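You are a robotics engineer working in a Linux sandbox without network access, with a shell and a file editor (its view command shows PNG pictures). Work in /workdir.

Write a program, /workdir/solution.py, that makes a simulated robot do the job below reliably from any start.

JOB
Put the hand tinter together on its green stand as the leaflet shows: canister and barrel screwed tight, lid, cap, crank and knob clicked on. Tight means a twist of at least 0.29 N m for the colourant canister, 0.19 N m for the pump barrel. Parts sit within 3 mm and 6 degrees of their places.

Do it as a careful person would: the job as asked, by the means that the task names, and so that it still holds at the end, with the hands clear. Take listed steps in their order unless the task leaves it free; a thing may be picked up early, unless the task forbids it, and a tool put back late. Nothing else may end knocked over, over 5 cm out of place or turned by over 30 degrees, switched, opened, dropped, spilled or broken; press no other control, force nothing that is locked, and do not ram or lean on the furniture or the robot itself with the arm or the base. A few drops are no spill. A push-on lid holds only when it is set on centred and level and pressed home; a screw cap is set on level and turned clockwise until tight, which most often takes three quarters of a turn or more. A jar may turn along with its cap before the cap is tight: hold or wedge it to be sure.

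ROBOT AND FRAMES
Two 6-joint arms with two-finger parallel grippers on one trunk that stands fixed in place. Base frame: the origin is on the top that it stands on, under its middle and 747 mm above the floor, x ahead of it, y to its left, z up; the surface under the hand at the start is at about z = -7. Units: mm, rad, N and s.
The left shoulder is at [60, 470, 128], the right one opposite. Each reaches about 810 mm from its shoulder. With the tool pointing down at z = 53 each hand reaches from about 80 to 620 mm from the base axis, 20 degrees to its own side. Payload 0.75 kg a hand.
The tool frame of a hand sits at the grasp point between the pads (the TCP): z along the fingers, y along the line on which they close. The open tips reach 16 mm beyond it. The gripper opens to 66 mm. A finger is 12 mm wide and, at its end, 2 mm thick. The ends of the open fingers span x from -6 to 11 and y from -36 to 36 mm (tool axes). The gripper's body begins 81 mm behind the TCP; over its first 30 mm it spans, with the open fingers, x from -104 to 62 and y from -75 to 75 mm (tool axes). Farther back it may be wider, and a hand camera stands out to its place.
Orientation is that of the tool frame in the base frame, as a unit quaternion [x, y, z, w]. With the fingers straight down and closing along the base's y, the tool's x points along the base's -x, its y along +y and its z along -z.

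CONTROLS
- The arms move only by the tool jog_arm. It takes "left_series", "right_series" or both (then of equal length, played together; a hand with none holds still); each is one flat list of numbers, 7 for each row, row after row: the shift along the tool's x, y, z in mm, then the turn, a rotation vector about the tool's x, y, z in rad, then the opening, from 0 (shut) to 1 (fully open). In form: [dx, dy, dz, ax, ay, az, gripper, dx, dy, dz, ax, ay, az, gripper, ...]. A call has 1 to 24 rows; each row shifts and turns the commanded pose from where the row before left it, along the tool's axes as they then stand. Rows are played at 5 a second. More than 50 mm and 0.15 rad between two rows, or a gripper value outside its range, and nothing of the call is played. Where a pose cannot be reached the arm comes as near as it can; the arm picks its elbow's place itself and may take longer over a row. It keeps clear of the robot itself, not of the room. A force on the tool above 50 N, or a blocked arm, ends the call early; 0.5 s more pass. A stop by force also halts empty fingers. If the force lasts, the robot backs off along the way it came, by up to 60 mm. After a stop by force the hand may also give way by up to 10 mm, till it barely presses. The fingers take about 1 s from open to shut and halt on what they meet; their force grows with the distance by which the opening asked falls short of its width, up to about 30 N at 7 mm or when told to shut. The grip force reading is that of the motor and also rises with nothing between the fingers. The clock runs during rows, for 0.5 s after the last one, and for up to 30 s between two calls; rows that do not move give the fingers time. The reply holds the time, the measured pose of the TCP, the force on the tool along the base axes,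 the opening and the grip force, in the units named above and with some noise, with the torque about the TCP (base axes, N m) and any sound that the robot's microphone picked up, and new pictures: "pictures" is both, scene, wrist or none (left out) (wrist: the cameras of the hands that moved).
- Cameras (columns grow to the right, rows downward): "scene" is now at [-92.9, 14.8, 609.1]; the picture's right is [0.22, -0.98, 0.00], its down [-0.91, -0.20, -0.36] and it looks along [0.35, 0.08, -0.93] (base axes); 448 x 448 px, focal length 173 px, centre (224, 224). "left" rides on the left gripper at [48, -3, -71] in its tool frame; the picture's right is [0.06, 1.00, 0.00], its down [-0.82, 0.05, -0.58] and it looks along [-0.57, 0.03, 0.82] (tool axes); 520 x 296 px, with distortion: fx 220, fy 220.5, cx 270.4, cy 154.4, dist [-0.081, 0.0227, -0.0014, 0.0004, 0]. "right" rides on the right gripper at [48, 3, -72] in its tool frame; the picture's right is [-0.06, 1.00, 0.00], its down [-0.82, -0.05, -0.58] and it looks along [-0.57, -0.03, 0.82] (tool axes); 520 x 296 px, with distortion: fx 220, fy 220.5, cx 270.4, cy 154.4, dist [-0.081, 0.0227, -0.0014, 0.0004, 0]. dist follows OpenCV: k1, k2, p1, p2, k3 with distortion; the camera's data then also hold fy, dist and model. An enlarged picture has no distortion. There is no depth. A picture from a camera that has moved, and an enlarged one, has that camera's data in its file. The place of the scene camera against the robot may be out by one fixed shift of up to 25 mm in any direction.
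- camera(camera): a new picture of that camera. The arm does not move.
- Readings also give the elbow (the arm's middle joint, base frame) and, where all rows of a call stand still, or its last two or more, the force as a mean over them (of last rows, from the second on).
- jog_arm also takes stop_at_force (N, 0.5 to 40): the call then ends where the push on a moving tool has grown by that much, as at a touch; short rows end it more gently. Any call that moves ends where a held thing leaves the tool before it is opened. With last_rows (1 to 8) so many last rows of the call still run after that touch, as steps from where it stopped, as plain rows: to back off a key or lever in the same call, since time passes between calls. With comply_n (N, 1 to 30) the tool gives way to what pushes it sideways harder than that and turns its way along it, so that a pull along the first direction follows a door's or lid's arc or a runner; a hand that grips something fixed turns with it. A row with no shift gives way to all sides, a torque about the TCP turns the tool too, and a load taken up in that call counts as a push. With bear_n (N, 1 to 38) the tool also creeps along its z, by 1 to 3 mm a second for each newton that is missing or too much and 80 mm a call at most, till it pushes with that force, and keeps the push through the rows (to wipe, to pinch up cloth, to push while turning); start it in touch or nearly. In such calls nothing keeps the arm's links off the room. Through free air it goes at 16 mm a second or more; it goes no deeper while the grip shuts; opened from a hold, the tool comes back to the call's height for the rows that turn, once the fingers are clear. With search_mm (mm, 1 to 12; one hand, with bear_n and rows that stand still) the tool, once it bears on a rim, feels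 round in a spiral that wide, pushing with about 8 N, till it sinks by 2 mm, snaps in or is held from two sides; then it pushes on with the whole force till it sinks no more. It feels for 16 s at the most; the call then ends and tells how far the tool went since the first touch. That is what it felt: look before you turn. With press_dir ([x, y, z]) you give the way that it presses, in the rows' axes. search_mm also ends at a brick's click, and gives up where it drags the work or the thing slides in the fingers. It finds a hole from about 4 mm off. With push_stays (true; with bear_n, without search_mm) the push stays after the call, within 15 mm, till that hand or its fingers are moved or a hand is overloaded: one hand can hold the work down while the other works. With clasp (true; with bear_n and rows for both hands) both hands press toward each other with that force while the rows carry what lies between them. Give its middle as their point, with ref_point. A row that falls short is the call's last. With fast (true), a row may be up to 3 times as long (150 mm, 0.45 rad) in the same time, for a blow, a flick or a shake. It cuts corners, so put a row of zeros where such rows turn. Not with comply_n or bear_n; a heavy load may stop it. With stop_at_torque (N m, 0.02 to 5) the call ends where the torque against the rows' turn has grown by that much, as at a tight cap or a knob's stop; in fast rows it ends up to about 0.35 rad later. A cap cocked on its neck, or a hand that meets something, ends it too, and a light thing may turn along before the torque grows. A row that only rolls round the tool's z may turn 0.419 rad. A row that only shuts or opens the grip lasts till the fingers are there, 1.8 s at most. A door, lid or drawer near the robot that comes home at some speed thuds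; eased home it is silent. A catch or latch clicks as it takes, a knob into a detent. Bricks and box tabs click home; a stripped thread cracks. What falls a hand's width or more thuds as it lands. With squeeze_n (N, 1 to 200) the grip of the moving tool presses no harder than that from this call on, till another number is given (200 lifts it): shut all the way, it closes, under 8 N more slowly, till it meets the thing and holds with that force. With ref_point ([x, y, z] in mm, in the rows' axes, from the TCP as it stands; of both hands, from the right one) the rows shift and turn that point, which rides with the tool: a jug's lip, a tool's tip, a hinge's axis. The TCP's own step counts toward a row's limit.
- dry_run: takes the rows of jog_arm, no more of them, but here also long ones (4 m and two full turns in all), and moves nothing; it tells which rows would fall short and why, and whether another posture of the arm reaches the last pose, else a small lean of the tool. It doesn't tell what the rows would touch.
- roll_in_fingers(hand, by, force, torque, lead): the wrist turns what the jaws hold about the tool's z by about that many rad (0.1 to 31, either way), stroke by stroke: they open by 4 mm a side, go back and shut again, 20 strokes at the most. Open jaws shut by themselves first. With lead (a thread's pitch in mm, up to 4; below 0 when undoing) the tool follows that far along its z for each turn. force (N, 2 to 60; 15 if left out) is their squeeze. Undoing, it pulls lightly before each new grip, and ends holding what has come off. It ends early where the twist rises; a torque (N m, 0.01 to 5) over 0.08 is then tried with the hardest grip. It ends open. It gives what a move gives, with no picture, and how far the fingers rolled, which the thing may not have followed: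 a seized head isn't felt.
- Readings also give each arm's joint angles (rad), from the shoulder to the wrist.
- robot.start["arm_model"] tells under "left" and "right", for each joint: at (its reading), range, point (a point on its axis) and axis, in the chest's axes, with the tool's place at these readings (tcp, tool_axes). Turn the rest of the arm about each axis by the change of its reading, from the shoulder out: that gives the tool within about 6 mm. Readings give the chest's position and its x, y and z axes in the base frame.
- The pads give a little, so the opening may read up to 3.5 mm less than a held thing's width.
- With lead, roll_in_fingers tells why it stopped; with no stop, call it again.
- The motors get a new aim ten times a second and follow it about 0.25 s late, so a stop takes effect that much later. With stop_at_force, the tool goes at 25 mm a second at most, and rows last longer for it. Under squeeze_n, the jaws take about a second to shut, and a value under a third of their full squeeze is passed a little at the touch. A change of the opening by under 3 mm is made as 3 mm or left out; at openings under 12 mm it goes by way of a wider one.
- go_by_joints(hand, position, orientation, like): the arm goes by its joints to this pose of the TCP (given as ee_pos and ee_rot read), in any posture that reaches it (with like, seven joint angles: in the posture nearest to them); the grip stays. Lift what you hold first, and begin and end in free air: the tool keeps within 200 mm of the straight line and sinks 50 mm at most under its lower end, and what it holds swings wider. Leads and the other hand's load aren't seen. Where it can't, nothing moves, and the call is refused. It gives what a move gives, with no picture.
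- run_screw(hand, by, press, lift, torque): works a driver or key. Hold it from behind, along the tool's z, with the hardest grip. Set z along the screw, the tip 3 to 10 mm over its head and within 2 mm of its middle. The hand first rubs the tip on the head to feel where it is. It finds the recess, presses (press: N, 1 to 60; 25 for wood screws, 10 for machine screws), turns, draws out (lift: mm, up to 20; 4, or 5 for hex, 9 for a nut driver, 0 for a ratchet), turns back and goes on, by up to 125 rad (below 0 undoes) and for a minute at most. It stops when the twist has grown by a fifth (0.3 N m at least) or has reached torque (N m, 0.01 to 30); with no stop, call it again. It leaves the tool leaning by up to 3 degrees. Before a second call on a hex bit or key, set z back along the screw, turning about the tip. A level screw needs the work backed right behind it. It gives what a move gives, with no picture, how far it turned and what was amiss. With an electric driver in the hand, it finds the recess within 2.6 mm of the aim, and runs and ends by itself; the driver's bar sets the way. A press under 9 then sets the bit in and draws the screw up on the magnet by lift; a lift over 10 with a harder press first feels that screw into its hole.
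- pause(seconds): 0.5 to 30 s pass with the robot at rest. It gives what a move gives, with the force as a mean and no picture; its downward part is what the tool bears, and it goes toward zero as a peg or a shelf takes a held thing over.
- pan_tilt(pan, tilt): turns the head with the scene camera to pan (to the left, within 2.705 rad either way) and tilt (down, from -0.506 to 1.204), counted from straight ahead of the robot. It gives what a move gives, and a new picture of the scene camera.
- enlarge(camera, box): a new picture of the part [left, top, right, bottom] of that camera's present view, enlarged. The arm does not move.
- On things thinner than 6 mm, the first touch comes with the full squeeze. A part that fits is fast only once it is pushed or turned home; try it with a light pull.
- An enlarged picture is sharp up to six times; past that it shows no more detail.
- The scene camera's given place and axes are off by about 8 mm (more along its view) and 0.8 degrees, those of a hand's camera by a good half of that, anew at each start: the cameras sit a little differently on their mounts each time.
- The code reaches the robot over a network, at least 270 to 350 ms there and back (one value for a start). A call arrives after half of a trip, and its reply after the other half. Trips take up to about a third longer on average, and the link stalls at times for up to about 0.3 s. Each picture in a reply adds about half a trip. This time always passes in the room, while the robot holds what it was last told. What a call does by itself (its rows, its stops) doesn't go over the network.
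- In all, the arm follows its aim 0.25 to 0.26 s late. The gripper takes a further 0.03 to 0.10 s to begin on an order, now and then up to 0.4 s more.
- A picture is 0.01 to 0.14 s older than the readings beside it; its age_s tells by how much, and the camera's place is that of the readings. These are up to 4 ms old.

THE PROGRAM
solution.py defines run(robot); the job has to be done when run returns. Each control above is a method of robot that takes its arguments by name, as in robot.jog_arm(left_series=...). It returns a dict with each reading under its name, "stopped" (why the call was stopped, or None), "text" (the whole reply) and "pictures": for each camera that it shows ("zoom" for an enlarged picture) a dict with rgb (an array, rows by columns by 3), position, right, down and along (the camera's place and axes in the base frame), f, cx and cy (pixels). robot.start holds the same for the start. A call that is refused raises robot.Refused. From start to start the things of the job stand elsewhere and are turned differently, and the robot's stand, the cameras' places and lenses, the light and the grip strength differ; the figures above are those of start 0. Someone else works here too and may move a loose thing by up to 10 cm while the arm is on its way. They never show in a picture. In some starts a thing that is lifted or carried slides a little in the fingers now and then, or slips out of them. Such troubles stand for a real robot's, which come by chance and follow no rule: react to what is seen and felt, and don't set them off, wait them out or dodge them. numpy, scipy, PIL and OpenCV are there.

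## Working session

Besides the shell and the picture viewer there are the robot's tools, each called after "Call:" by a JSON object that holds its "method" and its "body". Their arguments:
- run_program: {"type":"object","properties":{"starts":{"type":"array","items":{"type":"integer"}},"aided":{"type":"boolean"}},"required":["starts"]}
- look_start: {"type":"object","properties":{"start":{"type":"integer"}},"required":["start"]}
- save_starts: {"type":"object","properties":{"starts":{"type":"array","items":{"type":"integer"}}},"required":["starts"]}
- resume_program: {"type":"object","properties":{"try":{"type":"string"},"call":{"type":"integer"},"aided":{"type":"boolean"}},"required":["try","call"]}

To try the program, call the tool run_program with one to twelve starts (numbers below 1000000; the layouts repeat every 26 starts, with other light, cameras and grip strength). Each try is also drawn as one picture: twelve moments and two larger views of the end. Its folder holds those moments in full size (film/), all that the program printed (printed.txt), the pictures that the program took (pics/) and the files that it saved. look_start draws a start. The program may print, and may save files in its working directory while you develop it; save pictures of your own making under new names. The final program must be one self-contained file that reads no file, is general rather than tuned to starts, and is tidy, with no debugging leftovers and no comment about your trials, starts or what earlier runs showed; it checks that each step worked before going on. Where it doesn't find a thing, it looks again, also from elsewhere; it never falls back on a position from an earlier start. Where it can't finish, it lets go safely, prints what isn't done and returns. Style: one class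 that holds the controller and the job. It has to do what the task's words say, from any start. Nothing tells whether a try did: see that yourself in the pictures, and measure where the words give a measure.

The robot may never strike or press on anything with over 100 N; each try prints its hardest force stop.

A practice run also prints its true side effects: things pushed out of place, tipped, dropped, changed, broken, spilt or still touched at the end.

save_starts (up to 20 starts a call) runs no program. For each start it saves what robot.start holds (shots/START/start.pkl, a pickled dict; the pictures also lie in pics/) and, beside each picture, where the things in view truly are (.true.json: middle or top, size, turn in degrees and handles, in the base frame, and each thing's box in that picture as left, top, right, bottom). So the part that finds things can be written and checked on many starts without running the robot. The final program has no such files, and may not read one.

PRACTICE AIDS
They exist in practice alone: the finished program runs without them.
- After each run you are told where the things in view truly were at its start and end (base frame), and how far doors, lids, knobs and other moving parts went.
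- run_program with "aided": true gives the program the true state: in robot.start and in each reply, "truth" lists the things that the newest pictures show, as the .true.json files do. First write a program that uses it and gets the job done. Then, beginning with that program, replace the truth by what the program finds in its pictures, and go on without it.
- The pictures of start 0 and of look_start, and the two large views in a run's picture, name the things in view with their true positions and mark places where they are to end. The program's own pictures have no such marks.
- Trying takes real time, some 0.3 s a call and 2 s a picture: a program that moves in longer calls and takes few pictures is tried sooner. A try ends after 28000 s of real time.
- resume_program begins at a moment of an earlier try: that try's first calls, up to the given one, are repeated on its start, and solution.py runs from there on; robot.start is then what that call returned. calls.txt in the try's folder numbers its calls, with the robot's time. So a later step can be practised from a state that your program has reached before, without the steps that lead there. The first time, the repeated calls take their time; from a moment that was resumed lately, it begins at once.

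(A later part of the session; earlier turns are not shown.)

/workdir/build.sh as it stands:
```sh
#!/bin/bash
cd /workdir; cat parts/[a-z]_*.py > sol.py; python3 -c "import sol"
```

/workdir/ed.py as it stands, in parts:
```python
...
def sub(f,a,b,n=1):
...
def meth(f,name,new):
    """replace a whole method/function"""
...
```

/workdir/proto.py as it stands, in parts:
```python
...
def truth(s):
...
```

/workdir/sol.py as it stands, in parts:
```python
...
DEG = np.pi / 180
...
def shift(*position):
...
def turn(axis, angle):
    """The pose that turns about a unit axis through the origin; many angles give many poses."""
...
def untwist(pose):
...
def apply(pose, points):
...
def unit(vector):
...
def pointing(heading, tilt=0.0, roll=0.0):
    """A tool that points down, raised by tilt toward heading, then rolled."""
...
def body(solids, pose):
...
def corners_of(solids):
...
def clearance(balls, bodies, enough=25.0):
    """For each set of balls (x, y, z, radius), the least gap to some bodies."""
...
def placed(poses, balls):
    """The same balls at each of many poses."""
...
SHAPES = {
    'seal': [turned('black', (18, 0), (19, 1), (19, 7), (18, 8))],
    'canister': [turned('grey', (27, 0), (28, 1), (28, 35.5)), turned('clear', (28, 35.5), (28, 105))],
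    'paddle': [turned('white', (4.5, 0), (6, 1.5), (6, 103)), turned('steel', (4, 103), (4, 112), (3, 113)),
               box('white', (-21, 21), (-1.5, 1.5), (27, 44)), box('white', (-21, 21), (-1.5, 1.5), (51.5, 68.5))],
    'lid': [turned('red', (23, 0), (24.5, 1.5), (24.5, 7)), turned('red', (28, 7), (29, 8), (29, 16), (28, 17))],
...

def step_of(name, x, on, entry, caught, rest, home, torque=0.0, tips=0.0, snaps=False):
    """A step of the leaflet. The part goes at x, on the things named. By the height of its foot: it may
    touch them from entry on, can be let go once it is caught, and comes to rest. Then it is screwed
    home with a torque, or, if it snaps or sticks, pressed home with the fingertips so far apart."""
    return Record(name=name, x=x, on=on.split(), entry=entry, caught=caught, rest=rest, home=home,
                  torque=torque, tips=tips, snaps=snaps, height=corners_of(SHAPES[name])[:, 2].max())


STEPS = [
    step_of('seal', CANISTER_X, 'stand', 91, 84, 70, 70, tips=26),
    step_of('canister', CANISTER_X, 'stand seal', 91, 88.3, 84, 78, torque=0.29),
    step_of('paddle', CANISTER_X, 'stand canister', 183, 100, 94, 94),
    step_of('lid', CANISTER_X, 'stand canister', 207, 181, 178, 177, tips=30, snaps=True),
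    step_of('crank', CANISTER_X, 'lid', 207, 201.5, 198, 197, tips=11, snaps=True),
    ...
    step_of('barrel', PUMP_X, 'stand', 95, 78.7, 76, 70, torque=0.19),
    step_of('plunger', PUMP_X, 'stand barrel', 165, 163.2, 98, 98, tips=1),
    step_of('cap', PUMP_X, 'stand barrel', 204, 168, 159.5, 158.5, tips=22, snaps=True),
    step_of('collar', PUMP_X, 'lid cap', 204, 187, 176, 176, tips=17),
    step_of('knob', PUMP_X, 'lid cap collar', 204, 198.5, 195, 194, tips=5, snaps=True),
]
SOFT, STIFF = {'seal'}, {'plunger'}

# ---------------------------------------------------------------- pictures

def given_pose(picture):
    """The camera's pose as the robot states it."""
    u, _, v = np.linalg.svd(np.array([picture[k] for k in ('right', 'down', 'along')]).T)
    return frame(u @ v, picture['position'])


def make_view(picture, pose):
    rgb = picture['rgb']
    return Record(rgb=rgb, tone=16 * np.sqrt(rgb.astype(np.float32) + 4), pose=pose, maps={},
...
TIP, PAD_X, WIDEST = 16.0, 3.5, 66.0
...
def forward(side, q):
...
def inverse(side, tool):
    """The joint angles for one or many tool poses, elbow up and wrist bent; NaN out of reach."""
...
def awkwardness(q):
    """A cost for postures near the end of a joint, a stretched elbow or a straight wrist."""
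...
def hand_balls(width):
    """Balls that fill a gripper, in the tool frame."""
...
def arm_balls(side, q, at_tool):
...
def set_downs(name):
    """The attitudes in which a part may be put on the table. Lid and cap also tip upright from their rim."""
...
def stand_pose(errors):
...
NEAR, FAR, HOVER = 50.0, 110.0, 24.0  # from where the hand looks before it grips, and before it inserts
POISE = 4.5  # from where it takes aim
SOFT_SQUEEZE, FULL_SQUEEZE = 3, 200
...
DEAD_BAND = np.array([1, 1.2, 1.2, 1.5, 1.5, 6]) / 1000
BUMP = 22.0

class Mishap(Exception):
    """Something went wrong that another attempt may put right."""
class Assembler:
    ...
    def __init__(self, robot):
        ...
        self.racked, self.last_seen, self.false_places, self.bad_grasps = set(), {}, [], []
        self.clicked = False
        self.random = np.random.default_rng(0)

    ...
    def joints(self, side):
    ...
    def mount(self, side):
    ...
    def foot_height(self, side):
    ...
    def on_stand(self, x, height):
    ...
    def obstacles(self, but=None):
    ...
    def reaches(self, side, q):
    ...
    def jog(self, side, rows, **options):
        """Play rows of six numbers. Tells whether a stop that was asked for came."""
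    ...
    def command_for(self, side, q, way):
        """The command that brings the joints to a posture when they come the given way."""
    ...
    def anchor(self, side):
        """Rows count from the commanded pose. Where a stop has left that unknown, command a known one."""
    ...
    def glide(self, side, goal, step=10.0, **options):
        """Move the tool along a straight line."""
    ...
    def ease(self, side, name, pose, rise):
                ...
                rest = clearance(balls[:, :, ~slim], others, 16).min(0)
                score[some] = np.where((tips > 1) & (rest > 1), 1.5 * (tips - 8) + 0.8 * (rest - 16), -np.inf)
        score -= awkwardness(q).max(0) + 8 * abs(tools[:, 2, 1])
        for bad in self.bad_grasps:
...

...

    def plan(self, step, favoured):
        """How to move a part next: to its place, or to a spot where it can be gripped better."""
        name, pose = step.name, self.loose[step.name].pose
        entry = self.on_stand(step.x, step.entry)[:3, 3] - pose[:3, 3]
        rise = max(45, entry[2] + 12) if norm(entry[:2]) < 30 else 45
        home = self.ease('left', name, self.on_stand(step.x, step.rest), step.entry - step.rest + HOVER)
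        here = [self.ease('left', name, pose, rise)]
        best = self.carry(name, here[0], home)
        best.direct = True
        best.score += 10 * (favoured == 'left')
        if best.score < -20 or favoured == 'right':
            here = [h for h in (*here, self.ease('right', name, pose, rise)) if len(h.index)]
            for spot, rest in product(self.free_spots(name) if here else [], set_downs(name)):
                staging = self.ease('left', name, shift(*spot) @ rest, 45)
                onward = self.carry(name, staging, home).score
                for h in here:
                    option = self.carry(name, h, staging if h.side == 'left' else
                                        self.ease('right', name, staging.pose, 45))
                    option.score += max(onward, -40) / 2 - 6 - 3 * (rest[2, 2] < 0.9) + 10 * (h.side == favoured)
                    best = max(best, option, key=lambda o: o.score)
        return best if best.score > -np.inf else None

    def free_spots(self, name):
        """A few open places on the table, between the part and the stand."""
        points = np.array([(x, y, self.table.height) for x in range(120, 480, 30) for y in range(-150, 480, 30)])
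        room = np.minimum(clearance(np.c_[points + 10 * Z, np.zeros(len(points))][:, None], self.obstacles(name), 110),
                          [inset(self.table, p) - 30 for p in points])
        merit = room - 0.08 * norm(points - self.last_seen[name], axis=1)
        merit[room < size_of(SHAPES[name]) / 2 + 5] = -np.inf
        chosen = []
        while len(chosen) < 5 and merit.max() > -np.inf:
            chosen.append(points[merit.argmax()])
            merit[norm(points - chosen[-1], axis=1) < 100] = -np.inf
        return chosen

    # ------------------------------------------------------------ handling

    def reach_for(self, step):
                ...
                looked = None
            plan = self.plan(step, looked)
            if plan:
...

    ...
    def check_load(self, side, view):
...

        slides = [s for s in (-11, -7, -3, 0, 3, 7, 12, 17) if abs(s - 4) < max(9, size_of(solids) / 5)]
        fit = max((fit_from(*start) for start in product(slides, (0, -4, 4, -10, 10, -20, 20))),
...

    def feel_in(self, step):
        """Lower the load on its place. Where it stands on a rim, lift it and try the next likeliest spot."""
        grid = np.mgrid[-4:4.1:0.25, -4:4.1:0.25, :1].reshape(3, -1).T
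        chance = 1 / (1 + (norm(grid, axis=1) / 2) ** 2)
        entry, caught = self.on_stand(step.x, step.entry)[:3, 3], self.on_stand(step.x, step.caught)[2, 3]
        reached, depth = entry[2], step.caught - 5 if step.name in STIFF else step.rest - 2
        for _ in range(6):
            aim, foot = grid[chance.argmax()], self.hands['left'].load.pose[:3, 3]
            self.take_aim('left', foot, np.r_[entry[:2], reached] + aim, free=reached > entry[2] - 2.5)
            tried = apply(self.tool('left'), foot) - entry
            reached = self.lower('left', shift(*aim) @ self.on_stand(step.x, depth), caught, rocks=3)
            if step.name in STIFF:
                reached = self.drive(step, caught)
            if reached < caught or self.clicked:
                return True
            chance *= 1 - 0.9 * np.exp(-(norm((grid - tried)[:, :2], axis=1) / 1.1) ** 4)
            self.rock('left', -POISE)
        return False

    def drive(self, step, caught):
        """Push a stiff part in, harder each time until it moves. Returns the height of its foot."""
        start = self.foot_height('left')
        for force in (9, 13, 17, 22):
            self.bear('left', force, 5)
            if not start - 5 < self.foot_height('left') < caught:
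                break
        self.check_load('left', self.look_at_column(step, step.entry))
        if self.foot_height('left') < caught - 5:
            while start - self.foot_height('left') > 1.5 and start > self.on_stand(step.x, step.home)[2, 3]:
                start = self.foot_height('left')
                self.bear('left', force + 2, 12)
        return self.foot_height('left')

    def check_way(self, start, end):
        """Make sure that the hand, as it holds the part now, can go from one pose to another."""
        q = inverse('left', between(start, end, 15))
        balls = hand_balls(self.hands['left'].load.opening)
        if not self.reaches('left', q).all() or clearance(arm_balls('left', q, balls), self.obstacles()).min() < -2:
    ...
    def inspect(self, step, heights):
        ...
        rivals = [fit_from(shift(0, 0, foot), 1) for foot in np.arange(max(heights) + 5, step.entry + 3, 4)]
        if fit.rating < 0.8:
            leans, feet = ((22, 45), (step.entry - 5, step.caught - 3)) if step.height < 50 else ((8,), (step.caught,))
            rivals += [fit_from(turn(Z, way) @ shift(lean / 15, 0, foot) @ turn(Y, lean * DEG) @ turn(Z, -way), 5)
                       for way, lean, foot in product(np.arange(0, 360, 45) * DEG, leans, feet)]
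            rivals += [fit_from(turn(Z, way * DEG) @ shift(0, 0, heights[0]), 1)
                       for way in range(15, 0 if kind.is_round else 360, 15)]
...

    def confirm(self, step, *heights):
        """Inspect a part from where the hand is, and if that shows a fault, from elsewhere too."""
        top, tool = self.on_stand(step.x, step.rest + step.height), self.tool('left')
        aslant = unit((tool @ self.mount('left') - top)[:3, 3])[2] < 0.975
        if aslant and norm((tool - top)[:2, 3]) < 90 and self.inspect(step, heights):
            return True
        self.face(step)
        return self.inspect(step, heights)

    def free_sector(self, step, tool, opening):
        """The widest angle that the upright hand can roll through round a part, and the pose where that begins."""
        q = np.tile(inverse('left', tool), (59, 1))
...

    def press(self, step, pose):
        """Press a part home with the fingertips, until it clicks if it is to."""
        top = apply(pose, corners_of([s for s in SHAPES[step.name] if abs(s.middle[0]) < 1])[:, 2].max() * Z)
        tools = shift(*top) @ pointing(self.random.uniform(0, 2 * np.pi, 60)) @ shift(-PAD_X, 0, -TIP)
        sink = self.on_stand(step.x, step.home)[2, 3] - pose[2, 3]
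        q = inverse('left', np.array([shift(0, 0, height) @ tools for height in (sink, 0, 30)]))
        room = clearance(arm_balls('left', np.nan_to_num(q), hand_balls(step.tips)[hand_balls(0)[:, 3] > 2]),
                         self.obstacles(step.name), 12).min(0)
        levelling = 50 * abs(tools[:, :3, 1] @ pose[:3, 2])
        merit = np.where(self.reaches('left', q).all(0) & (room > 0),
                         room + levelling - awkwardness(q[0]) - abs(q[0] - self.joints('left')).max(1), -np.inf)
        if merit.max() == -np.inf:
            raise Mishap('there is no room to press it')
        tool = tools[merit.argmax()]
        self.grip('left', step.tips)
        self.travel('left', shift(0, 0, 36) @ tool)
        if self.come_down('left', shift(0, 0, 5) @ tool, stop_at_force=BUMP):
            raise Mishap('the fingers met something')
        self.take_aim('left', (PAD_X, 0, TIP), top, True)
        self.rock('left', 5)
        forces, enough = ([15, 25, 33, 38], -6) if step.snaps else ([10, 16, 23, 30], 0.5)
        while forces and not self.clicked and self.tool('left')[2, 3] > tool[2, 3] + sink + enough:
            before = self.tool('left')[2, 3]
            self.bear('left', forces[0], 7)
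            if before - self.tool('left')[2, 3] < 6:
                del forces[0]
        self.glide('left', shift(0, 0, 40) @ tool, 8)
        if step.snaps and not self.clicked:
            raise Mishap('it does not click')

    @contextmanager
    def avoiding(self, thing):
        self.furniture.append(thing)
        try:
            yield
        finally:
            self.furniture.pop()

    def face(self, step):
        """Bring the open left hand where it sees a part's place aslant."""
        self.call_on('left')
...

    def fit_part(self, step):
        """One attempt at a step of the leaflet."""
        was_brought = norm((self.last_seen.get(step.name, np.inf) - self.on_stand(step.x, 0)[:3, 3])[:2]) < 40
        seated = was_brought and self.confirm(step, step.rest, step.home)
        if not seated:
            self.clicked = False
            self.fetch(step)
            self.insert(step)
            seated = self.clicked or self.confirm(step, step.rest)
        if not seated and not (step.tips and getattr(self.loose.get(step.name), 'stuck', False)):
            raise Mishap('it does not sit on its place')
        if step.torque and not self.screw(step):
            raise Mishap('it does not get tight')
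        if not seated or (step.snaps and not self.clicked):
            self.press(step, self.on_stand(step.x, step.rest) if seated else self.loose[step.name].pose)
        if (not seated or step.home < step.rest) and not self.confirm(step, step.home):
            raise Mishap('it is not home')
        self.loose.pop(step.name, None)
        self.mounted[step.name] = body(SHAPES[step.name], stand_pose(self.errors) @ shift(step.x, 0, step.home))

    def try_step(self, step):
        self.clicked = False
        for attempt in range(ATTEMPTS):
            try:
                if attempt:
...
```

View /tmp/m.jpg

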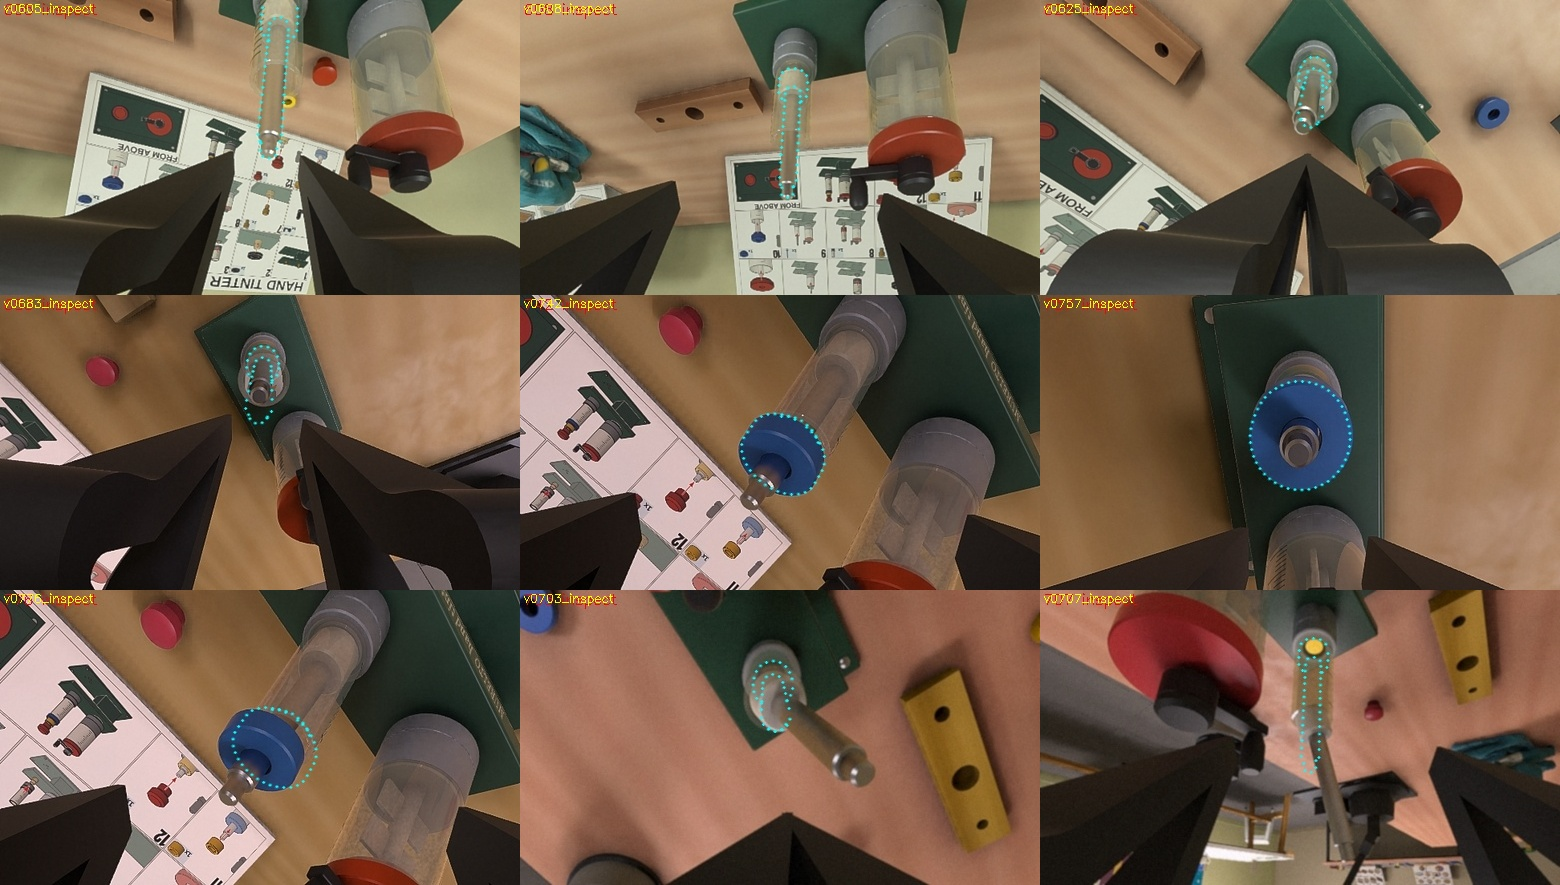

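```bash
cd /workdir && cat ed.py && sed -n '/^def refine/,/^def [a-z]*(/p' parts/c_vision.py | head -60; sed -n '/^def rated/,/^def sighting(/p' parts/d_search.py | head -50; cat t6.py t3.py
```

```text
import glob
def sub(f,a,b,n=1):
    f=glob.glob('/workdir/parts/%s_*.py'%f)[0] if len(f)==1 else f
    s=open(f).read();assert s.count(a)==1 or (n==0 and a in s),(f,a,s.count(a));open(f,'w').write(s.replace(a,b))
def meth(f,name,new):
    """replace a whole method/function"""
    import re
    f=glob.glob('/workdir/parts/%s_*.py'%f)[0] if len(f)==1 else f
    s=open(f).read();m=re.search(r'^( *)def %s\(.*\n(?:(?:\1 +.*)?\n)*'%name,s,re.M);assert m,name
    tail=m.group(0)[len(m.group(0).rstrip('\n')):];open(f,'w').write(s[:m.start()]+(new.strip('\n')+tail if new else '')+s[m.end():])
def refine(views, thing, others, spread, reach):
    """Fit a body's outline to the edges in some views.

    spread is how far each of the six freedoms may be off, reach how far (mm) the edges may be
    from where the present pose puts them. A seventh freedom takes up how blur swells an outline.
    The fit's support is the share of its outline that lies on edges; in all_round, every direction
    of the outline counts alike, so that the ends of a long thing weigh as much as its sides.
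    """
    pivot, change, pose = apply(thing.pose, middle_of(thing.solids)), np.zeros(7), thing.pose
    prior = np.diag(1 / np.square([*spread, max(0.12, 0.3 / pixels_per_mm(views[0], pivot))]))
    for share in (1, 0.7, 0.45, 0.25, 0.12, 0):
        matches = []
        for view in views:
            seen = outline(view, body(thing.solids, pose), others)
            if len(seen.points) < 8:
                continue
            scale = pixels_per_mm(view, pivot)
            width = max(2.5, 0.5 * scale, share * reach * scale)
            pixels = project(view, apply(pose, seen.points))
            offset, strength = find_edges(view, pixels, seen.normals, width)
            matches.append(Record(view=view, **vars(seen), strength=strength, width=width, scale=scale,
                                  targets=pixels + offset[:, None] * seen.normals))
        if not matches:
            return Record(solids=thing.solids, pose=thing.pose, support=0.0, all_round=0.0, shown=0.0, strain=0.0,
                          matches=[])
        for _ in range(3):
            stiffness, pull = prior.copy(), -prior @ change
            for m in matches:
                world = apply(pose, m.points)
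                pixels = project(m.view, world)
                m.error = ((m.targets - pixels) * m.normals).sum(1) - change[6] * m.scale
                by_shift = np.stack([((project(m.view, world + 0.01 * a) - pixels) * m.normals).sum(1)
                                     for a in (X, Y, Z)], 1) / 0.01
                rate = np.c_[by_shift, np.cross(world - pivot - change[:3], by_shift), np.full(len(world), m.scale)]
                m.weight = np.minimum(m.strength / 6, 1) / (1 + (m.error / (0.3 * m.width)) ** 2) ** 2
                weight = m.weight * min(1, (10 + 30 * share) / len(world)) / (0.25 * m.width) ** 2
                stiffness += rate.T @ (rate * weight[:, None])
                pull += rate.T @ (m.error * weight)
            change = change + np.linalg.solve(stiffness, pull)
            pose = nudged(thing.pose, pivot, change[:6])
    agree = np.concatenate([np.clip(m.strength / 3 - 0.4, 0, 1) * np.exp(-(m.error / (0.45 * m.width)) ** 2)
                            for m in matches])
    normals = np.vstack([m.normals for m in matches])
    crowd = 2 + np.exp(12 * (normals @ normals.T - 1)).sum(1)
    return Record(solids=thing.solids, pose=pose, support=agree.mean(), all_round=np.average(agree, weights=1 / crowd),
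                  shown=max(m.shown for m in matches), strain=change @ prior @ change, matches=matches)

def rated(view, kind, fit, others, expected=None):
    """The fit, with its middle and a rating that is near 1 where the thing truly is.

    Near the place where it is expected its colour counts less. Upside down is less likely.
    """
    fit.place = apply(fit.pose, middle_of(fit.solids))
    needed = (-0.3, 0.4) if expected is not None and norm(fit.place - expected) < 25 else (0, 0.65)
    fit.rating = ((fit.support + fit.all_round) / 2 / kind.usual * ramp(contrast(view, fit, kind.colour, others), *needed)
                  * ramp(fit.shown, 0.1, 0.5) * (0.88 if fit.pose[2, 2] < -0.9 else 1))
    return fit


def best_of(fits):
    return max(fits, key=lambda fit: fit.rating * (1 + fit.shown), default=Record(rating=0.0, shown=0.0))


def sighting(view, kind, pixel, level, others, free, doubt, expected=None):
from t4 import *
S={x.name:x for x in STEPS};names=list(S)
for s in (0,1,3,4,8,10):
    for a,(name,h) in cases(f'037_start{s}','inspect'):
        v=lastview(a,a.n()+1);o=[]
        for nm in (name,):
            st=S[nm];Assembler.check_base(a,st,v,[body(SHAPES[nm],a.on_stand(st.x,h[0]))]);O=list(a.mounted.values())
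            f=rated(v,KINDS[nm],refine([v],body(SHAPES[nm],a.on_stand(st.x,h[0])),O,[1,1,2,.02,.02,.1],3),O)
            t=[t for t in a.robot.r.L[a.n()+1][2]['truth'] if t['name']==NAMES[nm]]
            o.append('%s s%.2f a%.2f sh%.2f c%.2f %s'%(nm,f.support,f.all_round,f.shown,contrast(v,f,KINDS[nm].colour,O),(inv(a.on_stand(st.x,h[0]))@f.pose)[:3,3]))
            if t: t=t[0];o.append('T d%.0f tilt%d dz%.0f'%(norm(apply(inv(a.on_stand(st.x,0)),t['centre'])[:2]),t['tilt'],t['foot_top_z'][0]-a.table.height-h[0]))
        st=S[names[names.index(name)+1]];O.append(f);g=refine([v],body(SHAPES[st.name],a.on_stand(st.x,st.rest)),O,[1,1,2,.02,.02,.1],3)
        print(s,a.n()+1,*o,'| next s%.2f a%.2f sh%.1f'%(g.support,g.all_round,g.shown))
from tracer import *
T.say=lambda *x:None
a,_=at('040_start8',36,'step');a.racked=set()
for st in STEPS:
    old=a.loose[st.name];out=[]
    R=[r for r in KINDS[st.name].rests if st.name in sys.argv[1:] or len(sys.argv)<2];seen=set()
    for r in R:
        k=tuple(r[2,:3].round(1))
        if k in seen: continue
        seen.add(k)
        for yaw in ((0,90,180,270) if abs(r[2,2])<.99 else (0,)):
            P=shift(380,260,a.table.height)@turn(Z,yaw*DEG)@r;ch=[];t=time.time()
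            for i in range(4):
                a.note(st.name,Record(solids=old.solids,pose=P,place=apply(P,middle_of(old.solids)),level=0));p=a.plan(st)
                ch.append('%s%.0f'%('D' if p.direct else 'v%.0f:'%np.degrees(np.arccos(p.goal[2,2].clip(-1,1))),p.score) if p else 'XX')
                if not p or p.direct: break
                P=p.goal
            out.append('%.0f/%d %s'%(np.degrees(np.arccos(r[2,2].clip(-1,1))),yaw,'>'.join(ch)))
    print(st.name,' | '.join(out))
    a.loose.pop(st.name,None);a.mounted[st.name]=body(SHAPES[st.name],a.on_stand(st.x,st.home))
```

```bash
cd /workdir && cat > /tmp/e.py <<'E'
from ed import *
meth('f','bear','''
    def bear(self, side, force, rows, goal):
        """Press straight down with a force, for the time of some rows.

        The push bends the arm aside, so the rows steer the tool back over a goal and to its attitude.
        """
        tool = self.tool(side)
        gap = np.clip(untwist(inv(tool) @ shift(0, 0, (tool - goal)[2, 3]) @ goal), -STEERING, STEERING)
        self.jog(side, np.r_[np.tile(gap / 3, (3, 1)), np.zeros((rows - 3, 6))],
                 bear_n=force, press_dir=(-tool[2, :3]).tolist())
        self.hands[side].command = None

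    def allows(self, side, goal):
        """Whether the robot lets the hand come so near to its own body."""
        self.anchor(side)
        command = self.command_for(side, inverse(side, goal), 0)
        row = untwist(inv(forward(side, self.hands[side].command)) @ shift(0, 0, -5) @ forward(side, command))
        text = self.robot.dry_run(**{side + '_series': [*row.tolist(), 1]})['text']
        return not ('body' in text and 'no clear posture' in text)
''')
sub('f',"BUMP = 22.0","STEERING = np.array([3, 3, 3, 0.03, 0.03, 0.03])\nBUMP = 22.0")
sub('h',"""                score[some] = np.where((tips > 1) & (rest > 1), 1.5 * (tips - 8) + 0.8 * (rest - 16), -np.inf)
""","""                trunk = clearance(balls[:, :, ARM_BALLS:], self.trunk, 50).min(0)
                score[some] = np.where((tips > 1) & (rest > 1),
                                       1.5 * (tips - 8) + 0.8 * (rest - 16) + 0.2 * (trunk - 50), -np.inf)
""")
sub('h',"balls[:, :, ARM_BALLS:]","placed(tools[some], hand_balls(opening))")
sub('h',"self.trunk, 50).min(0)","self.trunk, 50)")
meth('h','plan','''
    def plan(self, step, favoured):
        """How to move a part next: to its place, or to a spot where it can be gripped better."""
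        name, pose = step.name, self.loose[step.name].pose
        entry = self.on_stand(step.x, step.entry)[:3, 3] - pose[:3, 3]
        rise = max(45, entry[2] + 12) if norm(entry[:2]) < 30 else 45
        home = self.ease('left', name, self.on_stand(step.x, step.rest), step.entry - step.rest + HOVER)
        here = [self.ease('left', name, pose, rise)]
        best = self.carry(name, here[0], home)
        best.direct = True
        best.score += 10 * (favoured == 'left')
        if best.score < -20 or favoured == 'right':
            here = [h for h in (*here, self.ease('right', name, pose, rise)) if len(h.index)]
            for spot in self.free_spots(name) if here else []:
                for (stage, onward), h in product(self.stages(name, spot, home), here):
                    option = self.carry(name, h, stage if h.side == 'left' else self.ease('right', name, stage.pose, 45))
                    option.score += onward / 2 - 6 - 3 * (stage.pose[2, 2] < 0.9) + 10 * (h.side == favoured)
                    best = max(best, option, key=lambda o: o.score)
        return best if best.score > -np.inf else None

    def stages(self, name, spot, home):
        """The ways to set a part down on a spot, each with how well it gets home from there."""
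        stages = [self.ease('left', name, shift(*spot) @ rest, 45) for rest in set_downs(name)]
        onward = [max(self.carry(name, stage, home).score, -150) for stage in stages]
        regrips = np.array([[self.carry(name, first, second).score - 15 for second in stages] for first in stages])
        for _ in range(2):
            onward = np.maximum(onward, (regrips + onward).max(1))
        return list(zip(stages, onward))

    def allowed_plan(self, step, favoured):
        for _ in range(10):
            plan = self.plan(step, favoured)
            if not plan or all(self.allows(plan.side, plan.tool @ shift(0, 0, -back)) for back in (0, NEAR)):
                return plan
            self.bad_grasps += 10 * [plan.tool]
        return None
''')
sub('h',"plan = self.plan(step, looked)","plan = self.allowed_plan(step, looked)")
meth('h','feel_in','''
    def feel_in(self, step):
        """Lower the load on its place. Where it stands on a rim, lift it and try the next likeliest spot.

        Tells whether it may be let go: it is caught, or else so far down that it cannot fall off.
        """
        grid = np.mgrid[-4:4.1:0.25, -4:4.1:0.25, :1].reshape(3, -1).T
        chance = 1 / (1 + (norm(grid, axis=1) / 2) ** 2)
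        entry, caught = self.on_stand(step.x, step.entry)[:3, 3], self.on_stand(step.x, step.caught)[2, 3]
        reached, depth = entry[2], step.caught - 5 if step.name in STIFF else step.rest - 2
        for count in range(6):
            aim, foot = grid[chance.argmax()], self.hands['left'].load.pose[:3, 3]
            self.take_aim('left', foot, np.r_[entry[:2], reached] + aim, free=reached > entry[2] - 2.5)
            tried = apply(self.tool('left'), foot) - entry
            reached = self.lower('left', shift(*aim) @ self.on_stand(step.x, depth), caught, rocks=3)
            if step.name in STIFF:
                reached = self.drive(step, caught)
            if reached < caught or self.clicked or (count == 5 and reached < entry[2] - 20):
                return True
            chance *= 1 - 0.9 * np.exp(-(norm((grid - tried)[:, :2], axis=1) / 1.1) ** 4)
            self.rock('left', -POISE)
        return False
''')
meth('h','drive','''
    def drive(self, step, caught):
        """Push a stiff part in, harder while it hardly moves. Returns the height of its foot."""
        load, home = self.hands['left'].load, self.on_stand(step.x, step.home)
        goal, held = home @ inv(load.pose), load.pose
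        force, stalls, reached = 9, 0, self.foot_height('left')
        while force < 37 and stalls < 3 and reached > home[2, 3] - 4:
            self.bear('left', force, 5 if reached > caught - 10 else 8, goal)
            before, reached = reached, self.foot_height('left')
            if reached < caught - 10 <= before:
                self.check_load('left', self.look_at_column(step, step.entry))
            if reached > caught or (inv(held) @ load.pose)[2, 3] > 12:
                break
            force += 3 * (before - reached < 5)
            stalls += before - reached < 1 and reached < home[2, 3] + 6
            reached = self.foot_height('left')
        return self.foot_height('left')
''')
sub('h',"(-11, -7, -3, 0, 3, 7, 12, 17)","(-16, -11, -7, -3, 0, 3, 7, 12, 17)")
sub('h',"""        if fit.rating < 0.8:
            leans, feet = ((22, 45), (step.entry - 5, step.caught - 3)) if step.height < 50 else ((8,), (step.caught,))
            rivals += [fit_from(turn(Z, way) @ shift(lean / 15, 0, foot) @ turn(Y, lean * DEG) @ turn(Z, -way), 5)
                       for way, lean, foot in product(np.arange(0, 360, 45) * DEG, leans, feet)]
""","""        if fit.rating < 0.85:
            rivals += [fit_from(pose, 5) for pose in misplacements(step)]
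""")
meth('h','confirm','''
    def confirm(self, step, *heights):
        """Inspect a part from where the hand is, and if that leaves a doubt, from elsewhere too."""
        top, tool = self.on_stand(step.x, step.rest + step.height), self.tool('left')
        steepness = unit((tool @ self.mount('left') - top)[:3, 3])[2]
        if steepness < 0.975 and norm((tool - top)[:2, 3]) < 90 and self.inspect(step, heights):
            if steepness < 0.9 or self.loose[step.name].rating > 0.95:
                return True
        self.face(step)
        return self.inspect(step, heights)
''')
meth('h','press','''
    def press(self, step, pose):
        """Press a part home with the fingertips, until it clicks if it is to. A stiff rod is held by its end."""
        stiff = step.name in STIFF
        height = corners_of([s for s in SHAPES[step.name] if abs(s.middle[0]) < 1])[:, 2].max() - 7 * stiff
        top, home = apply(pose, height * Z), self.on_stand(step.x, step.home + height)[:3, 3]
        tool = self.pressing_pose(step, top, home, pose[:3, 2])
        self.grip('left', step.tips)
        self.travel('left', shift(0, 0, 36) @ tool)
        if self.come_down('left', shift(0, 0, 5) @ tool, stop_at_force=BUMP):
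            raise Mishap('the fingers met something')
        self.take_aim('left', (PAD_X, 0, TIP), top, True)
        self.rock('left', 5)
        if stiff:
            self.grip('left', 0, squeeze_n=FULL_SQUEEZE)
        goal = shift(*home - top) @ tool
        forces = [15, 25, 33, 38] if step.snaps else list(range(10, 39, 4 if stiff else 8))
        while forces and self.tool('left')[2, 3] > goal[2, 3] + (-6 if step.snaps or stiff else 0.5):
            before = self.tool('left')[2, 3]
            self.bear('left', forces[0], 7, goal)
            if before - self.tool('left')[2, 3] < 6 and forces.pop(0) >= step.firmly and self.clicked:
                break
        if stiff:
            self.relax('left')
            self.grip('left', step.tips)
        self.glide('left', shift(0, 0, 40) @ self.tool('left'), 8)
        return self.clicked or not step.snaps

    def pressing_pose(self, step, top, home, axis):
        """The upright hand with its tips on a point, turned so that they would level a cocked part."""
        tools = shift(*top) @ pointing(self.random.uniform(0, 2 * np.pi, 60)) @ shift(-PAD_X, 0, -TIP)
        q = inverse('left', np.array([shift(*way) @ tools for way in (home - top, 0 * Z, 30 * Z)]))
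        room = clearance(arm_balls('left', np.nan_to_num(q), hand_balls(step.tips)[hand_balls(0)[:, 3] > 2]),
                         self.obstacles(step.name), 12).min(0)
        merit = room + 50 * abs(tools[:, :3, 1] @ axis) - awkwardness(q[0]) - abs(q[0] - self.joints('left')).max(1)
        merit[~(self.reaches('left', q).all(0) & (room > 0))] = -np.inf
        if merit.max() == -np.inf:
            raise Mishap('there is no room to press it')
        return tools[merit.argmax()]
''')
meth('h','fit_part','''
    def fit_part(self, step):
        """One attempt at a step of the leaflet. A part that was pressed in vain is lifted and set on again."""
        seated = self.brought and self.confirm(step, step.rest, step.home) and not self.in_vain
        self.in_vain = False
        if not seated:
            self.clicked = False
            self.fetch(step)
            self.brought = True
            self.insert(step)
            seated = self.clicked or self.confirm(step, step.rest)
        if not seated and not (step.tips and getattr(self.loose.get(step.name), 'stuck', False)):
            raise Mishap('it does not sit on its place')
        if step.torque and not self.screw(step):
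            raise Mishap('it does not get tight')
        if not seated or step.firmly or (step.snaps and not self.clicked):
            self.in_vain = not self.press(step, self.on_stand(step.x, step.rest) if seated else self.loose[step.name].pose)
            if self.in_vain:
                raise Mishap('it does not click')
        if (not seated or step.home < step.rest) and not self.confirm(step, step.home):
            raise Mishap('it is not home')
        self.loose.pop(step.name, None)
        self.mounted[step.name] = body(SHAPES[step.name], stand_pose(self.errors) @ shift(step.x, 0, step.home))
''')
sub('h',"""        self.clicked = False
        for attempt""","""        self.clicked = self.brought = self.in_vain = False
        for attempt""")
sub('f',"self.clicked = False","self.clicked = self.brought = self.in_vain = False")
sub('b',"torque=0.0, tips=0.0, snaps=False):","torque=0.0, tips=0.0, snaps=False, firmly=0):")
sub('b',"pressed home with the fingertips so far apart.\"\"\"","pressed home with the fingertips so far apart,\n    and at least so firmly.\"\"\"")
sub('b',"snaps=snaps, height","snaps=snaps, firmly=firmly, height")
sub('b',"163.2, 98, 98, tips=1)","163.2, 98, 98, tips=22)")
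sub('b',"204, 168, 159.5","204, 163.6, 159.5")
sub('b',"195, 194, tips=5, snaps=True)","195, 194, tips=5, snaps=True, firmly=33)")
sub('b',"""SOFT, STIFF = {'seal'}, {'plunger'}
""","""SOFT, STIFF = {'seal'}, {'plunger'}


def misplacements(step):
    \"\"\"Poses in which a part may be left leaning or cocked on its place.\"\"\"
    if step.height < 50:
        cases = [(4, step.caught + 2), *product((22, 45), (step.entry - 5, step.caught - 3))]
    else:
        cases = [(2.5, step.rest), (3, step.caught - 10), (3, step.caught), (8, step.caught), (14, step.caught - 3)]
    return [turn(Z, way) @ shift(2.5 * (step.height < 50), 0, foot) @ turn(Y, lean * DEG) @ turn(Z, -way)
            for lean, foot in cases for way in np.arange(0, 360, 24 if lean * step.height > 1200 else 45) * DEG]
""")
E
./py /tmp/e.py && ./build.sh && cat > t6.py <<'E'
from t4 import *
S={x.name:x for x in STEPS}
for run in sorted(glob.glob('runs/'+sys.argv[1])):
    run=run[5:]
    for a,(name,h) in cases(run,'inspect'):
        if len(sys.argv)>2 and name not in sys.argv[2:]: continue
        for _,_,r in a.robot.log[-12:]:
            for t in r.get('truth',[]): a.robot.truth[t['name']]=t
        print(run[-2:],name[:4],end=' ');a.inspect(S[name],h)
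E
python3 t6.py '041*' plunger cap | sed 's/  */ /g; s/ t[0-9]* inspect//' | cut -c1-130
```

```text
10 plun 689 t1321 base s0.79 sh0.39 [-0.7 0.3 -0.1]
 689 False r0.73 s0.39 sh1.00 [ 0.4 0.9 60.6] [ 0.5 -0.2 0.2] T [-2. -6.] yaw28 tilt2 foot159
10 plun 703 t1347 base s0.67 sh0.57 [-0.2 1. -0.5]
 703 False r0.98 s0.70 sh1.00 [-0.5 -0.9 60.1] [-11.2 9.5 -0.2] T [5. 1.] yaw28 tilt14 foot156
10 plun 707 t1354 base s0.79 sh0.34 [-0.6 -0.1 -0.3]
 707 False r0.34 s0.21 sh0.89 [ 0.1 -0.4 0.2] [-0.3 -0.1 0. ] T [4. 1.] yaw28 tilt14 foot156
10 plun 711 t1361 base s0.78 sh0.34 [-0.2 0.2 -0.5]
 711 False r0.40 s0.18 sh0.89 [-0.1 -0.2 0.2] [-0. 0. -0.1] T [4. 1.] yaw28 tilt14 foot156
11 plun 605 t1092 base s0.71 sh0.27 [-0.1 0.1 -0. ]
 605 False r0.91 s0.70 sh0.91 [ 0.3 -1. 7.8] [-1. 0.9 0.3] T [2. 4.] yaw34 tilt2 foot104
11 plun 608 t1097 base s0.76 sh0.46 [ 0.1 -0.3 -0. ]
 608 False r0.85 s0.66 sh1.00 [0.5 0.4 6.1] [ 0.2 -0.1 -0.4] T [1. 4.] yaw34 tilt2 foot104
11 plun 625 t1126 base s0.78 sh0.70 [ 0.3 -0.2 -0.2]
 625 True r1.09 s0.74 sh1.00 [-0.6 -0.3 2.3] [-2.4 1.3 0.4] T [1. 4.] yaw34 tilt2 foot103
11 cap 669 t1193 base s0.91 sh0.61 [-0.1 -0.2 -0. ]
 669 True r1.09 s0.88 sh0.92 [ 0.4 -0.2 1.4] [0.2 0. 0.8] T [1. 2.] yaw84 tilt0 foot159
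t2 plun 641 t1138 base s0.83 sh0.60 [-0.1 0. 0. ]
 641 True r0.96 s0.67 sh1.00 [-0.6 0.4 0.8] [-0.4 2.8 -0.5] T [ 2. -1.] yaw92 tilt3 foot100
t2 plun 645 t1146 base s0.76 sh0.40 [ 0.5 -0.1 0. ]
 645 True r0.65 s0.42 sh0.90 [0.1 0.3 0.3] [ 0.8 0.5 -0.3] T [ 2. -1.] yaw92 tilt3 foot100
t2 cap 687 t1211 base s0.88 sh0.51 [-0.4 -0.3 0.1]
 687 True r1.16 s0.93 sh1.00 [0.2 0.2 2.5] [-0. 0.2 -0.1] T [-0. -1.] yaw-90 tilt0 foot163
t2 cap 698 t1227 base s0.89 sh0.51 [-0.5 -0.2 0.3]
 698 True r1.18 s0.95 sh0.94 [0.5 0.1 2. ] [ 0. 0.2 -0.5] T [-0. -1.] yaw-89 tilt0 foot161
t3 plun 617 t1167 base s0.75 sh0.33 [-0.2 0.1 -0.1]
 617 True r0.99 s0.74 sh1.00 [0.2 0.1 1.3] [-0.3 0.3 0.2] T [-4. -0.] yaw43 tilt1 foot100
t3 cap 661 t1240 base s0.90 sh0.49 [ 0.1 0. -0.1]
 661 True r1.18 s0.95 sh0.94 [0.5 0.6 1.5] [0. 0.2 0.5] T [-4. -2.] yaw-67 tilt0 foot162
t3 cap 673 t1258 base s0.92 sh0.52 [ 0.1 0. -0.1]
 673 True r1.16 s0.94 sh0.92 [0.4 0.3 1.2] [0.1 0.1 1.3] T [-4. -2.] yaw-67 tilt0 foot161
t4 plun 670 t1184 base s0.78 sh0.43 [ 0. 0.1 -0.1]
 670 False r0.96 s0.72 sh1.00 [ 0.3 -0.3 8.6] [-0.2 -0.5 0.2] T [-3. -1.] yaw59 tilt1 foot106
t4 plun 687 t1212 base s0.69 sh0.64 [ 0. -0.2 -0.1]
 687 True r1.01 s0.74 sh0.89 [-0.3 0.2 -0.4] [0.1 1.9 0.9] T [-1. -0.] yaw59 tilt2 foot97
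t4 cap 730 t1276 base s0.79 sh0.47 [ 0.1 -0.1 -0.4]
 730 True r1.15 s0.93 sh0.92 [0.7 0.1 1. ] [ 0. -0. -0.1] T [-2. -1.] yaw122 tilt0 foot160
t4 cap 749 t1302 base s0.79 sh0.49 [ 0.1 -0.3 -0.1]
 749 True r1.12 s0.90 sh0.91 [0.5 0.2 0.9] [-0.2 -0.1 1. ] T [-2. -1.] yaw122 tilt0 foot158
t7 plun 551 t1004 base s0.92 sh0.72 [ 0.2 -0.3 0.1]
 551 True r1.02 s0.70 sh0.97 [-0.2 0.2 -0.3] [-0.3 0.8 0.3] T [2. 3.] yaw-16 tilt1 foot100
t7 cap 595 t1076 base s0.90 sh0.52 [ 0.2 -0.2 0.2]
 595 True r1.20 s0.96 sh0.95 [0.8 0.3 1.6] [0. 0.2 0.2] T [1. 3.] yaw-46 tilt0 foot162
t7 cap 607 t1095 base s0.89 sh0.57 [ 0.1 -0.5 0.2]
 607 True r1.19 s0.95 sh0.94 [0.5 0.2 1.6] [-0. 0.2 -0.7] T [1. 3.] yaw-46 tilt0 foot161
t8 plun 740 t1443 base s0.74 sh0.55 [-0.4 -0.6 -0.2]
 740 True r1.11 s0.84 sh0.88 [ 0.1 -0.2 -0.4] [ 0.2 -1.2 0.3] T [-2. -2.] yaw45 tilt1 foot98
t8 cap 796 t1528 base s0.78 sh0.47 [-0.1 0. 0. ]
 796 True r1.18 s0.95 sh0.91 [ 0.7 -1.1 0.4] [ 0.3 0.1 -0.9] T [-0. -3.] yaw79 tilt0 foot160
t8 cap 808 t1547 base s0.80 sh0.53 [-0.1 0. 0. ]
 808 True r1.15 s0.92 sh0.91 [ 1.1 -1.2 0.2] [0.4 0.2 1.3] T [-0. -2.] yaw78 tilt0 foot159
t9 plun 616 t1093 base s0.57 sh0.37 [0.6 1.1 0.2]
 616 False r0.89 s0.71 sh0.85 [-0.1 -0.7 54.5] [2.3 1.6 1.3] T [4. 4.] yaw0 tilt3 foot152
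t9 plun 633 t1127 base s0.80 sh0.53 [ 0. -0.9 0.1]
 633 False r1.09 s0.77 sh1.00 [ 0.3 0.4 56.1] [1.2 3.4 0.5] T [3. 4.] yaw4 tilt4 foot152
t9 plun 637 t1134 base s0.73 sh0.50 [-0. -0.1 0.6]
 637 False r0.92 s0.75 sh1.00 [ 0.1 2.2 55.6] [1. 4.7 0.2] T [4. 4.] yaw4 tilt4 foot152
t9 plun 641 t1141 base s0.71 sh0.39 [ 0. -0.2 0.4]
 641 False r0.89 s0.77 sh1.00 [ 0.1 -0.6 52.9] [0.2 4.6 0.1] T [4. 4.] yaw4 tilt4 foot152
t9 plun 683 t1216 base s0.82 sh0.71 [ 0.1 -0.5 0.1]
 683 False r0.90 s0.63 sh1.00 [ 0.8 -0.8 13.4] [-1.5 -0.4 0.2] T [1. 4.] yaw22 tilt2 foot100
t9 plun 688 t1225 base s0.80 sh0.63 [-0. -0.3 0.1]
 688 True r0.86 s0.79 sh0.94 [-0.3 -0. 0.5] [-0.2 2.6 0.1] T [1. 4.] yaw22 tilt2 foot100
t9 cap 739 t1303 base s0.71 sh0.13 [-0.2 -0.2 0.5]
 739 False r0.99 s0.78 sh0.88 [2.9 0.4 5.2] [ 4.8 -0.6 -0.4] T [2. 5.] yaw-99 tilt3 foot166
t9 cap 742 t1308 base s0.71 sh0.35 [-0.2 -0.8 0.8]
 742 False r1.15 s0.92 sh0.89 [2.8 0.8 4.8] [ 4.5 -0.5 1.5] T [2. 5.] yaw-99 tilt3 foot166
t9 cap 757 t1336 base s0.87 sh0.42 [ 0.1 -1.1 0.1]
 757 False r1.19 s0.95 sh1.00 [ 3. -0. 7.] [ 1. -2. 1.6] T [2. 5.] yaw-99 tilt3 foot166
t9 cap 773 t1363 base s0.88 sh0.53 [ 0.2 -1.4 0.4]
 773 False r1.19 s0.95 sh1.00 [4. 1.4 6.8] [ 1.5 -2.3 0.4] T [2. 6.] yaw-98 tilt3 foot166
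t9 cap 776 t1370 base s0.71 sh0.34 [-0.3 -0.9 0.8]
 776 False r1.08 s0.86 sh0.89 [3.9 2.1 4.7] [ 4.2 -0.5 -1.6] T [3. 7.] yaw-98 tilt3 foot166
```

```bash
cd /workdir && (python3 t6.py '04[01]*' seal canister paddle lid crank valve barrel collar knob | grep -v '^ *#' | paste - - | sed 's/  */ /g; s/base.*inspect//' | cut -c1-130 > /tmp/o6.txt; wc -l /tmp/o6.txt; grep -E "False|r0\.[0-7]" /tmp/o6.txt) & (sed -i 's/p=a.plan(st)/p=a.plan(st,None)/' t3.py; python3 t3.py > /tmp/o3.txt); wait; cat /tmp/o3.txt
```

```text
183 /tmp/o6.txt
t0 cani 101 t205  True r0.63 s0.49 sh0.75 [-0.7 0.8 1.5] [0.9 0.7 1.1] T [2. 4.] yaw-78 tilt0 foot85
t0 cani 139 t288  False r0.87 s0.54 sh1.00 [0.7 0.2 4.9] [ 0.1 -0.3 0.1] T [2. 4.] yaw-79 tilt0 foot79
t1 cran 298 t544  True r0.78 s0.64 sh1.00 [ 0.8 -0.4 0.9] [0.3 0.1 0.9] T [15. 2.] yaw0 tilt0 foot199
10 cran 353 t634  True r0.72 s0.62 sh0.97 [0.5 0.7 1.1] [ 0.6 0.5 -1.8] T [ 12. -10.] yaw-0 tilt0 foot200
10 valv 433 t764  True r0.77 s0.72 sh0.50 [-0.4 0.1 0.7] [-0.3 -0.1 -0.5] T [-4. -9.] yaw98 tilt0 foot73
t2 cran 297 t532  True r0.76 s0.59 sh0.95 [ 1. -0. 1.5] [ 0.3 -0.2 -0.7] T [11. 9.] yaw-0 tilt0 foot201
10 cani 135 t346  True r0.72 s0.46 sh0.58 [ 0.1 -0.3 -0.2] [-0.4 0.2 1.7] T [-3. -9.] yaw138 tilt0 foot85
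10 cran 316 t678  True r0.75 s0.61 sh0.97 [ 1. -0.4 0.8] [0.4 0.1 2. ] T [ 13. -10.] yaw3 tilt0 foot199
10 valv 387 t802  True r0.71 s0.68 sh0.53 [-0. 0.1 0.5] [-0.3 0.5 1.2] T [-4. -9.] yaw98 tilt0 foot72
11 cran 350 t656  True r0.76 s0.62 sh1.00 [ 1.2 -0.2 0.7] [ 0.2 -0.2 1.7] T [17. 2.] yaw1 tilt0 foot198
t2 coll 798 t1366  False r1.00 s0.90 sh0.89 [0. 1.4 2.3] [-7.8 -1.8 0.8] T [-1. -0.] yaw60 tilt0 foot178
t4 cran 294 t585  True r0.79 s0.64 sh1.00 [ 0.6 -0.6 0.1] [ 0.1 -0.3 0.6] T [14. -4.] yaw-0 tilt0 foot197
t6 padd 212 t439  False r1.09 s0.82 sh0.90 [-0.4 0.2 4.1] [-0.8 0.6 1.1] T [-1. -2.] yaw2 tilt0 foot98
t7 cani 124 t285  True r0.68 s0.59 sh0.77 [-0.3 0.2 0.3] [-0.3 0. 1.1] T [3. 3.] yaw-165 tilt0 foot86
t8 lid 247 t525  False r0.98 s0.80 sh1.00 [-3.1 -1.3 21.9] [-13.1 -44. -3.6] T [-10. -1.] yaw-111 tilt46 foot177
t8 lid 250 t531  False r0.35 s0.31 sh1.00 [ 0.3 0.2 -0.9] [0.2 0. 0.5] T [-10. -1.] yaw-111 tilt46 foot177
t8 lid 346 t782  False r0.32 s0.27 sh1.00 [-0.2 0.6 0.7] [-0.2 0. -1.2] T [-11. 0.] yaw-111 tilt46 foot177
t8 cran 456 t961  True r0.71 s0.59 sh1.00 [0.9 0.3 0.7] [-0. -0.4 -1.6] T [15. -3.] yaw1 tilt0 foot198
t9 cani 129 t307  True r0.77 s0.50 sh0.52 [0.7 0.4 1.4] [ 0.8 -0.7 2.8] T [-0. 4.] yaw133 tilt0 foot86
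t9 cran 384 t711  False r1.03 s0.83 sh0.95 [ 2.7 -1.9 2.1] [-0.4 -0.6 -1.7] T [16. 3.] yaw-3 tilt0 foot200
seal 0/0 D-9 | 90/0 D-40 | 90/90 D-26 | 90/180 D-25 | 90/270 D-20
canister 0/0 D-2 | 90/0 D-16 | 90/90 D-13 | 90/180 D-13 | 90/270 D-8 | 180/0 v90:-32>D-6
paddle 90/0 D-38 | 90/90 D-30 | 90/180 D-24 | 90/270 D-18 | 90/0 XX | 90/90 D-32 | 90/180 D-25 | 90/270 D-18
lid 0/0 D-6 | 90/0 D-17 | 90/90 D-15 | 90/180 D-14 | 90/270 D-12 | 180/0 v84:-36>D-10
crank 0/0 D-3 | 90/0 D-15 | 90/90 D-24 | 90/180 v0:-20>D-2 | 90/270 D-20 | 90/0 D-14 | 90/90 D-14 | 90/180 D-12 | 90/270 D-19
valve 0/0 D-7 | 90/0 D-22 | 90/90 D-17 | 90/180 D-16 | 90/270 D-10 | 180/0 v90:-35>D-9
barrel 0/0 D-2 | 93/0 D-25 | 93/90 D-17 | 93/180 D-16 | 93/270 D-10 | 180/0 v93:-33>D-9
plunger 0/0 D-2 | 94/0 v94:-32>D-10 | 94/90 D-17 | 94/180 D-16 | 94/270 D-11
cap 0/0 D-2 | 49/0 D-7 | 49/90 D-5 | 49/180 D-4 | 49/270 D-3 | 90/0 D-22 | 90/90 D-14 | 90/180 D-12 | 90/270 D-8 | 180/0 v88:-35>D-8
collar 0/0 D-4 | 90/0 D-18 | 90/90 D-17 | 90/180 D-16 | 90/270 D-13
knob 0/0 D-2 | 70/0 D-10 | 70/90 D-8 | 70/180 D-7 | 70/270 D-6 | 90/0 D-19 | 90/90 D-11 | 90/180 D-11 | 90/270 D-8 | 180/0 v90:-33>D-7
```

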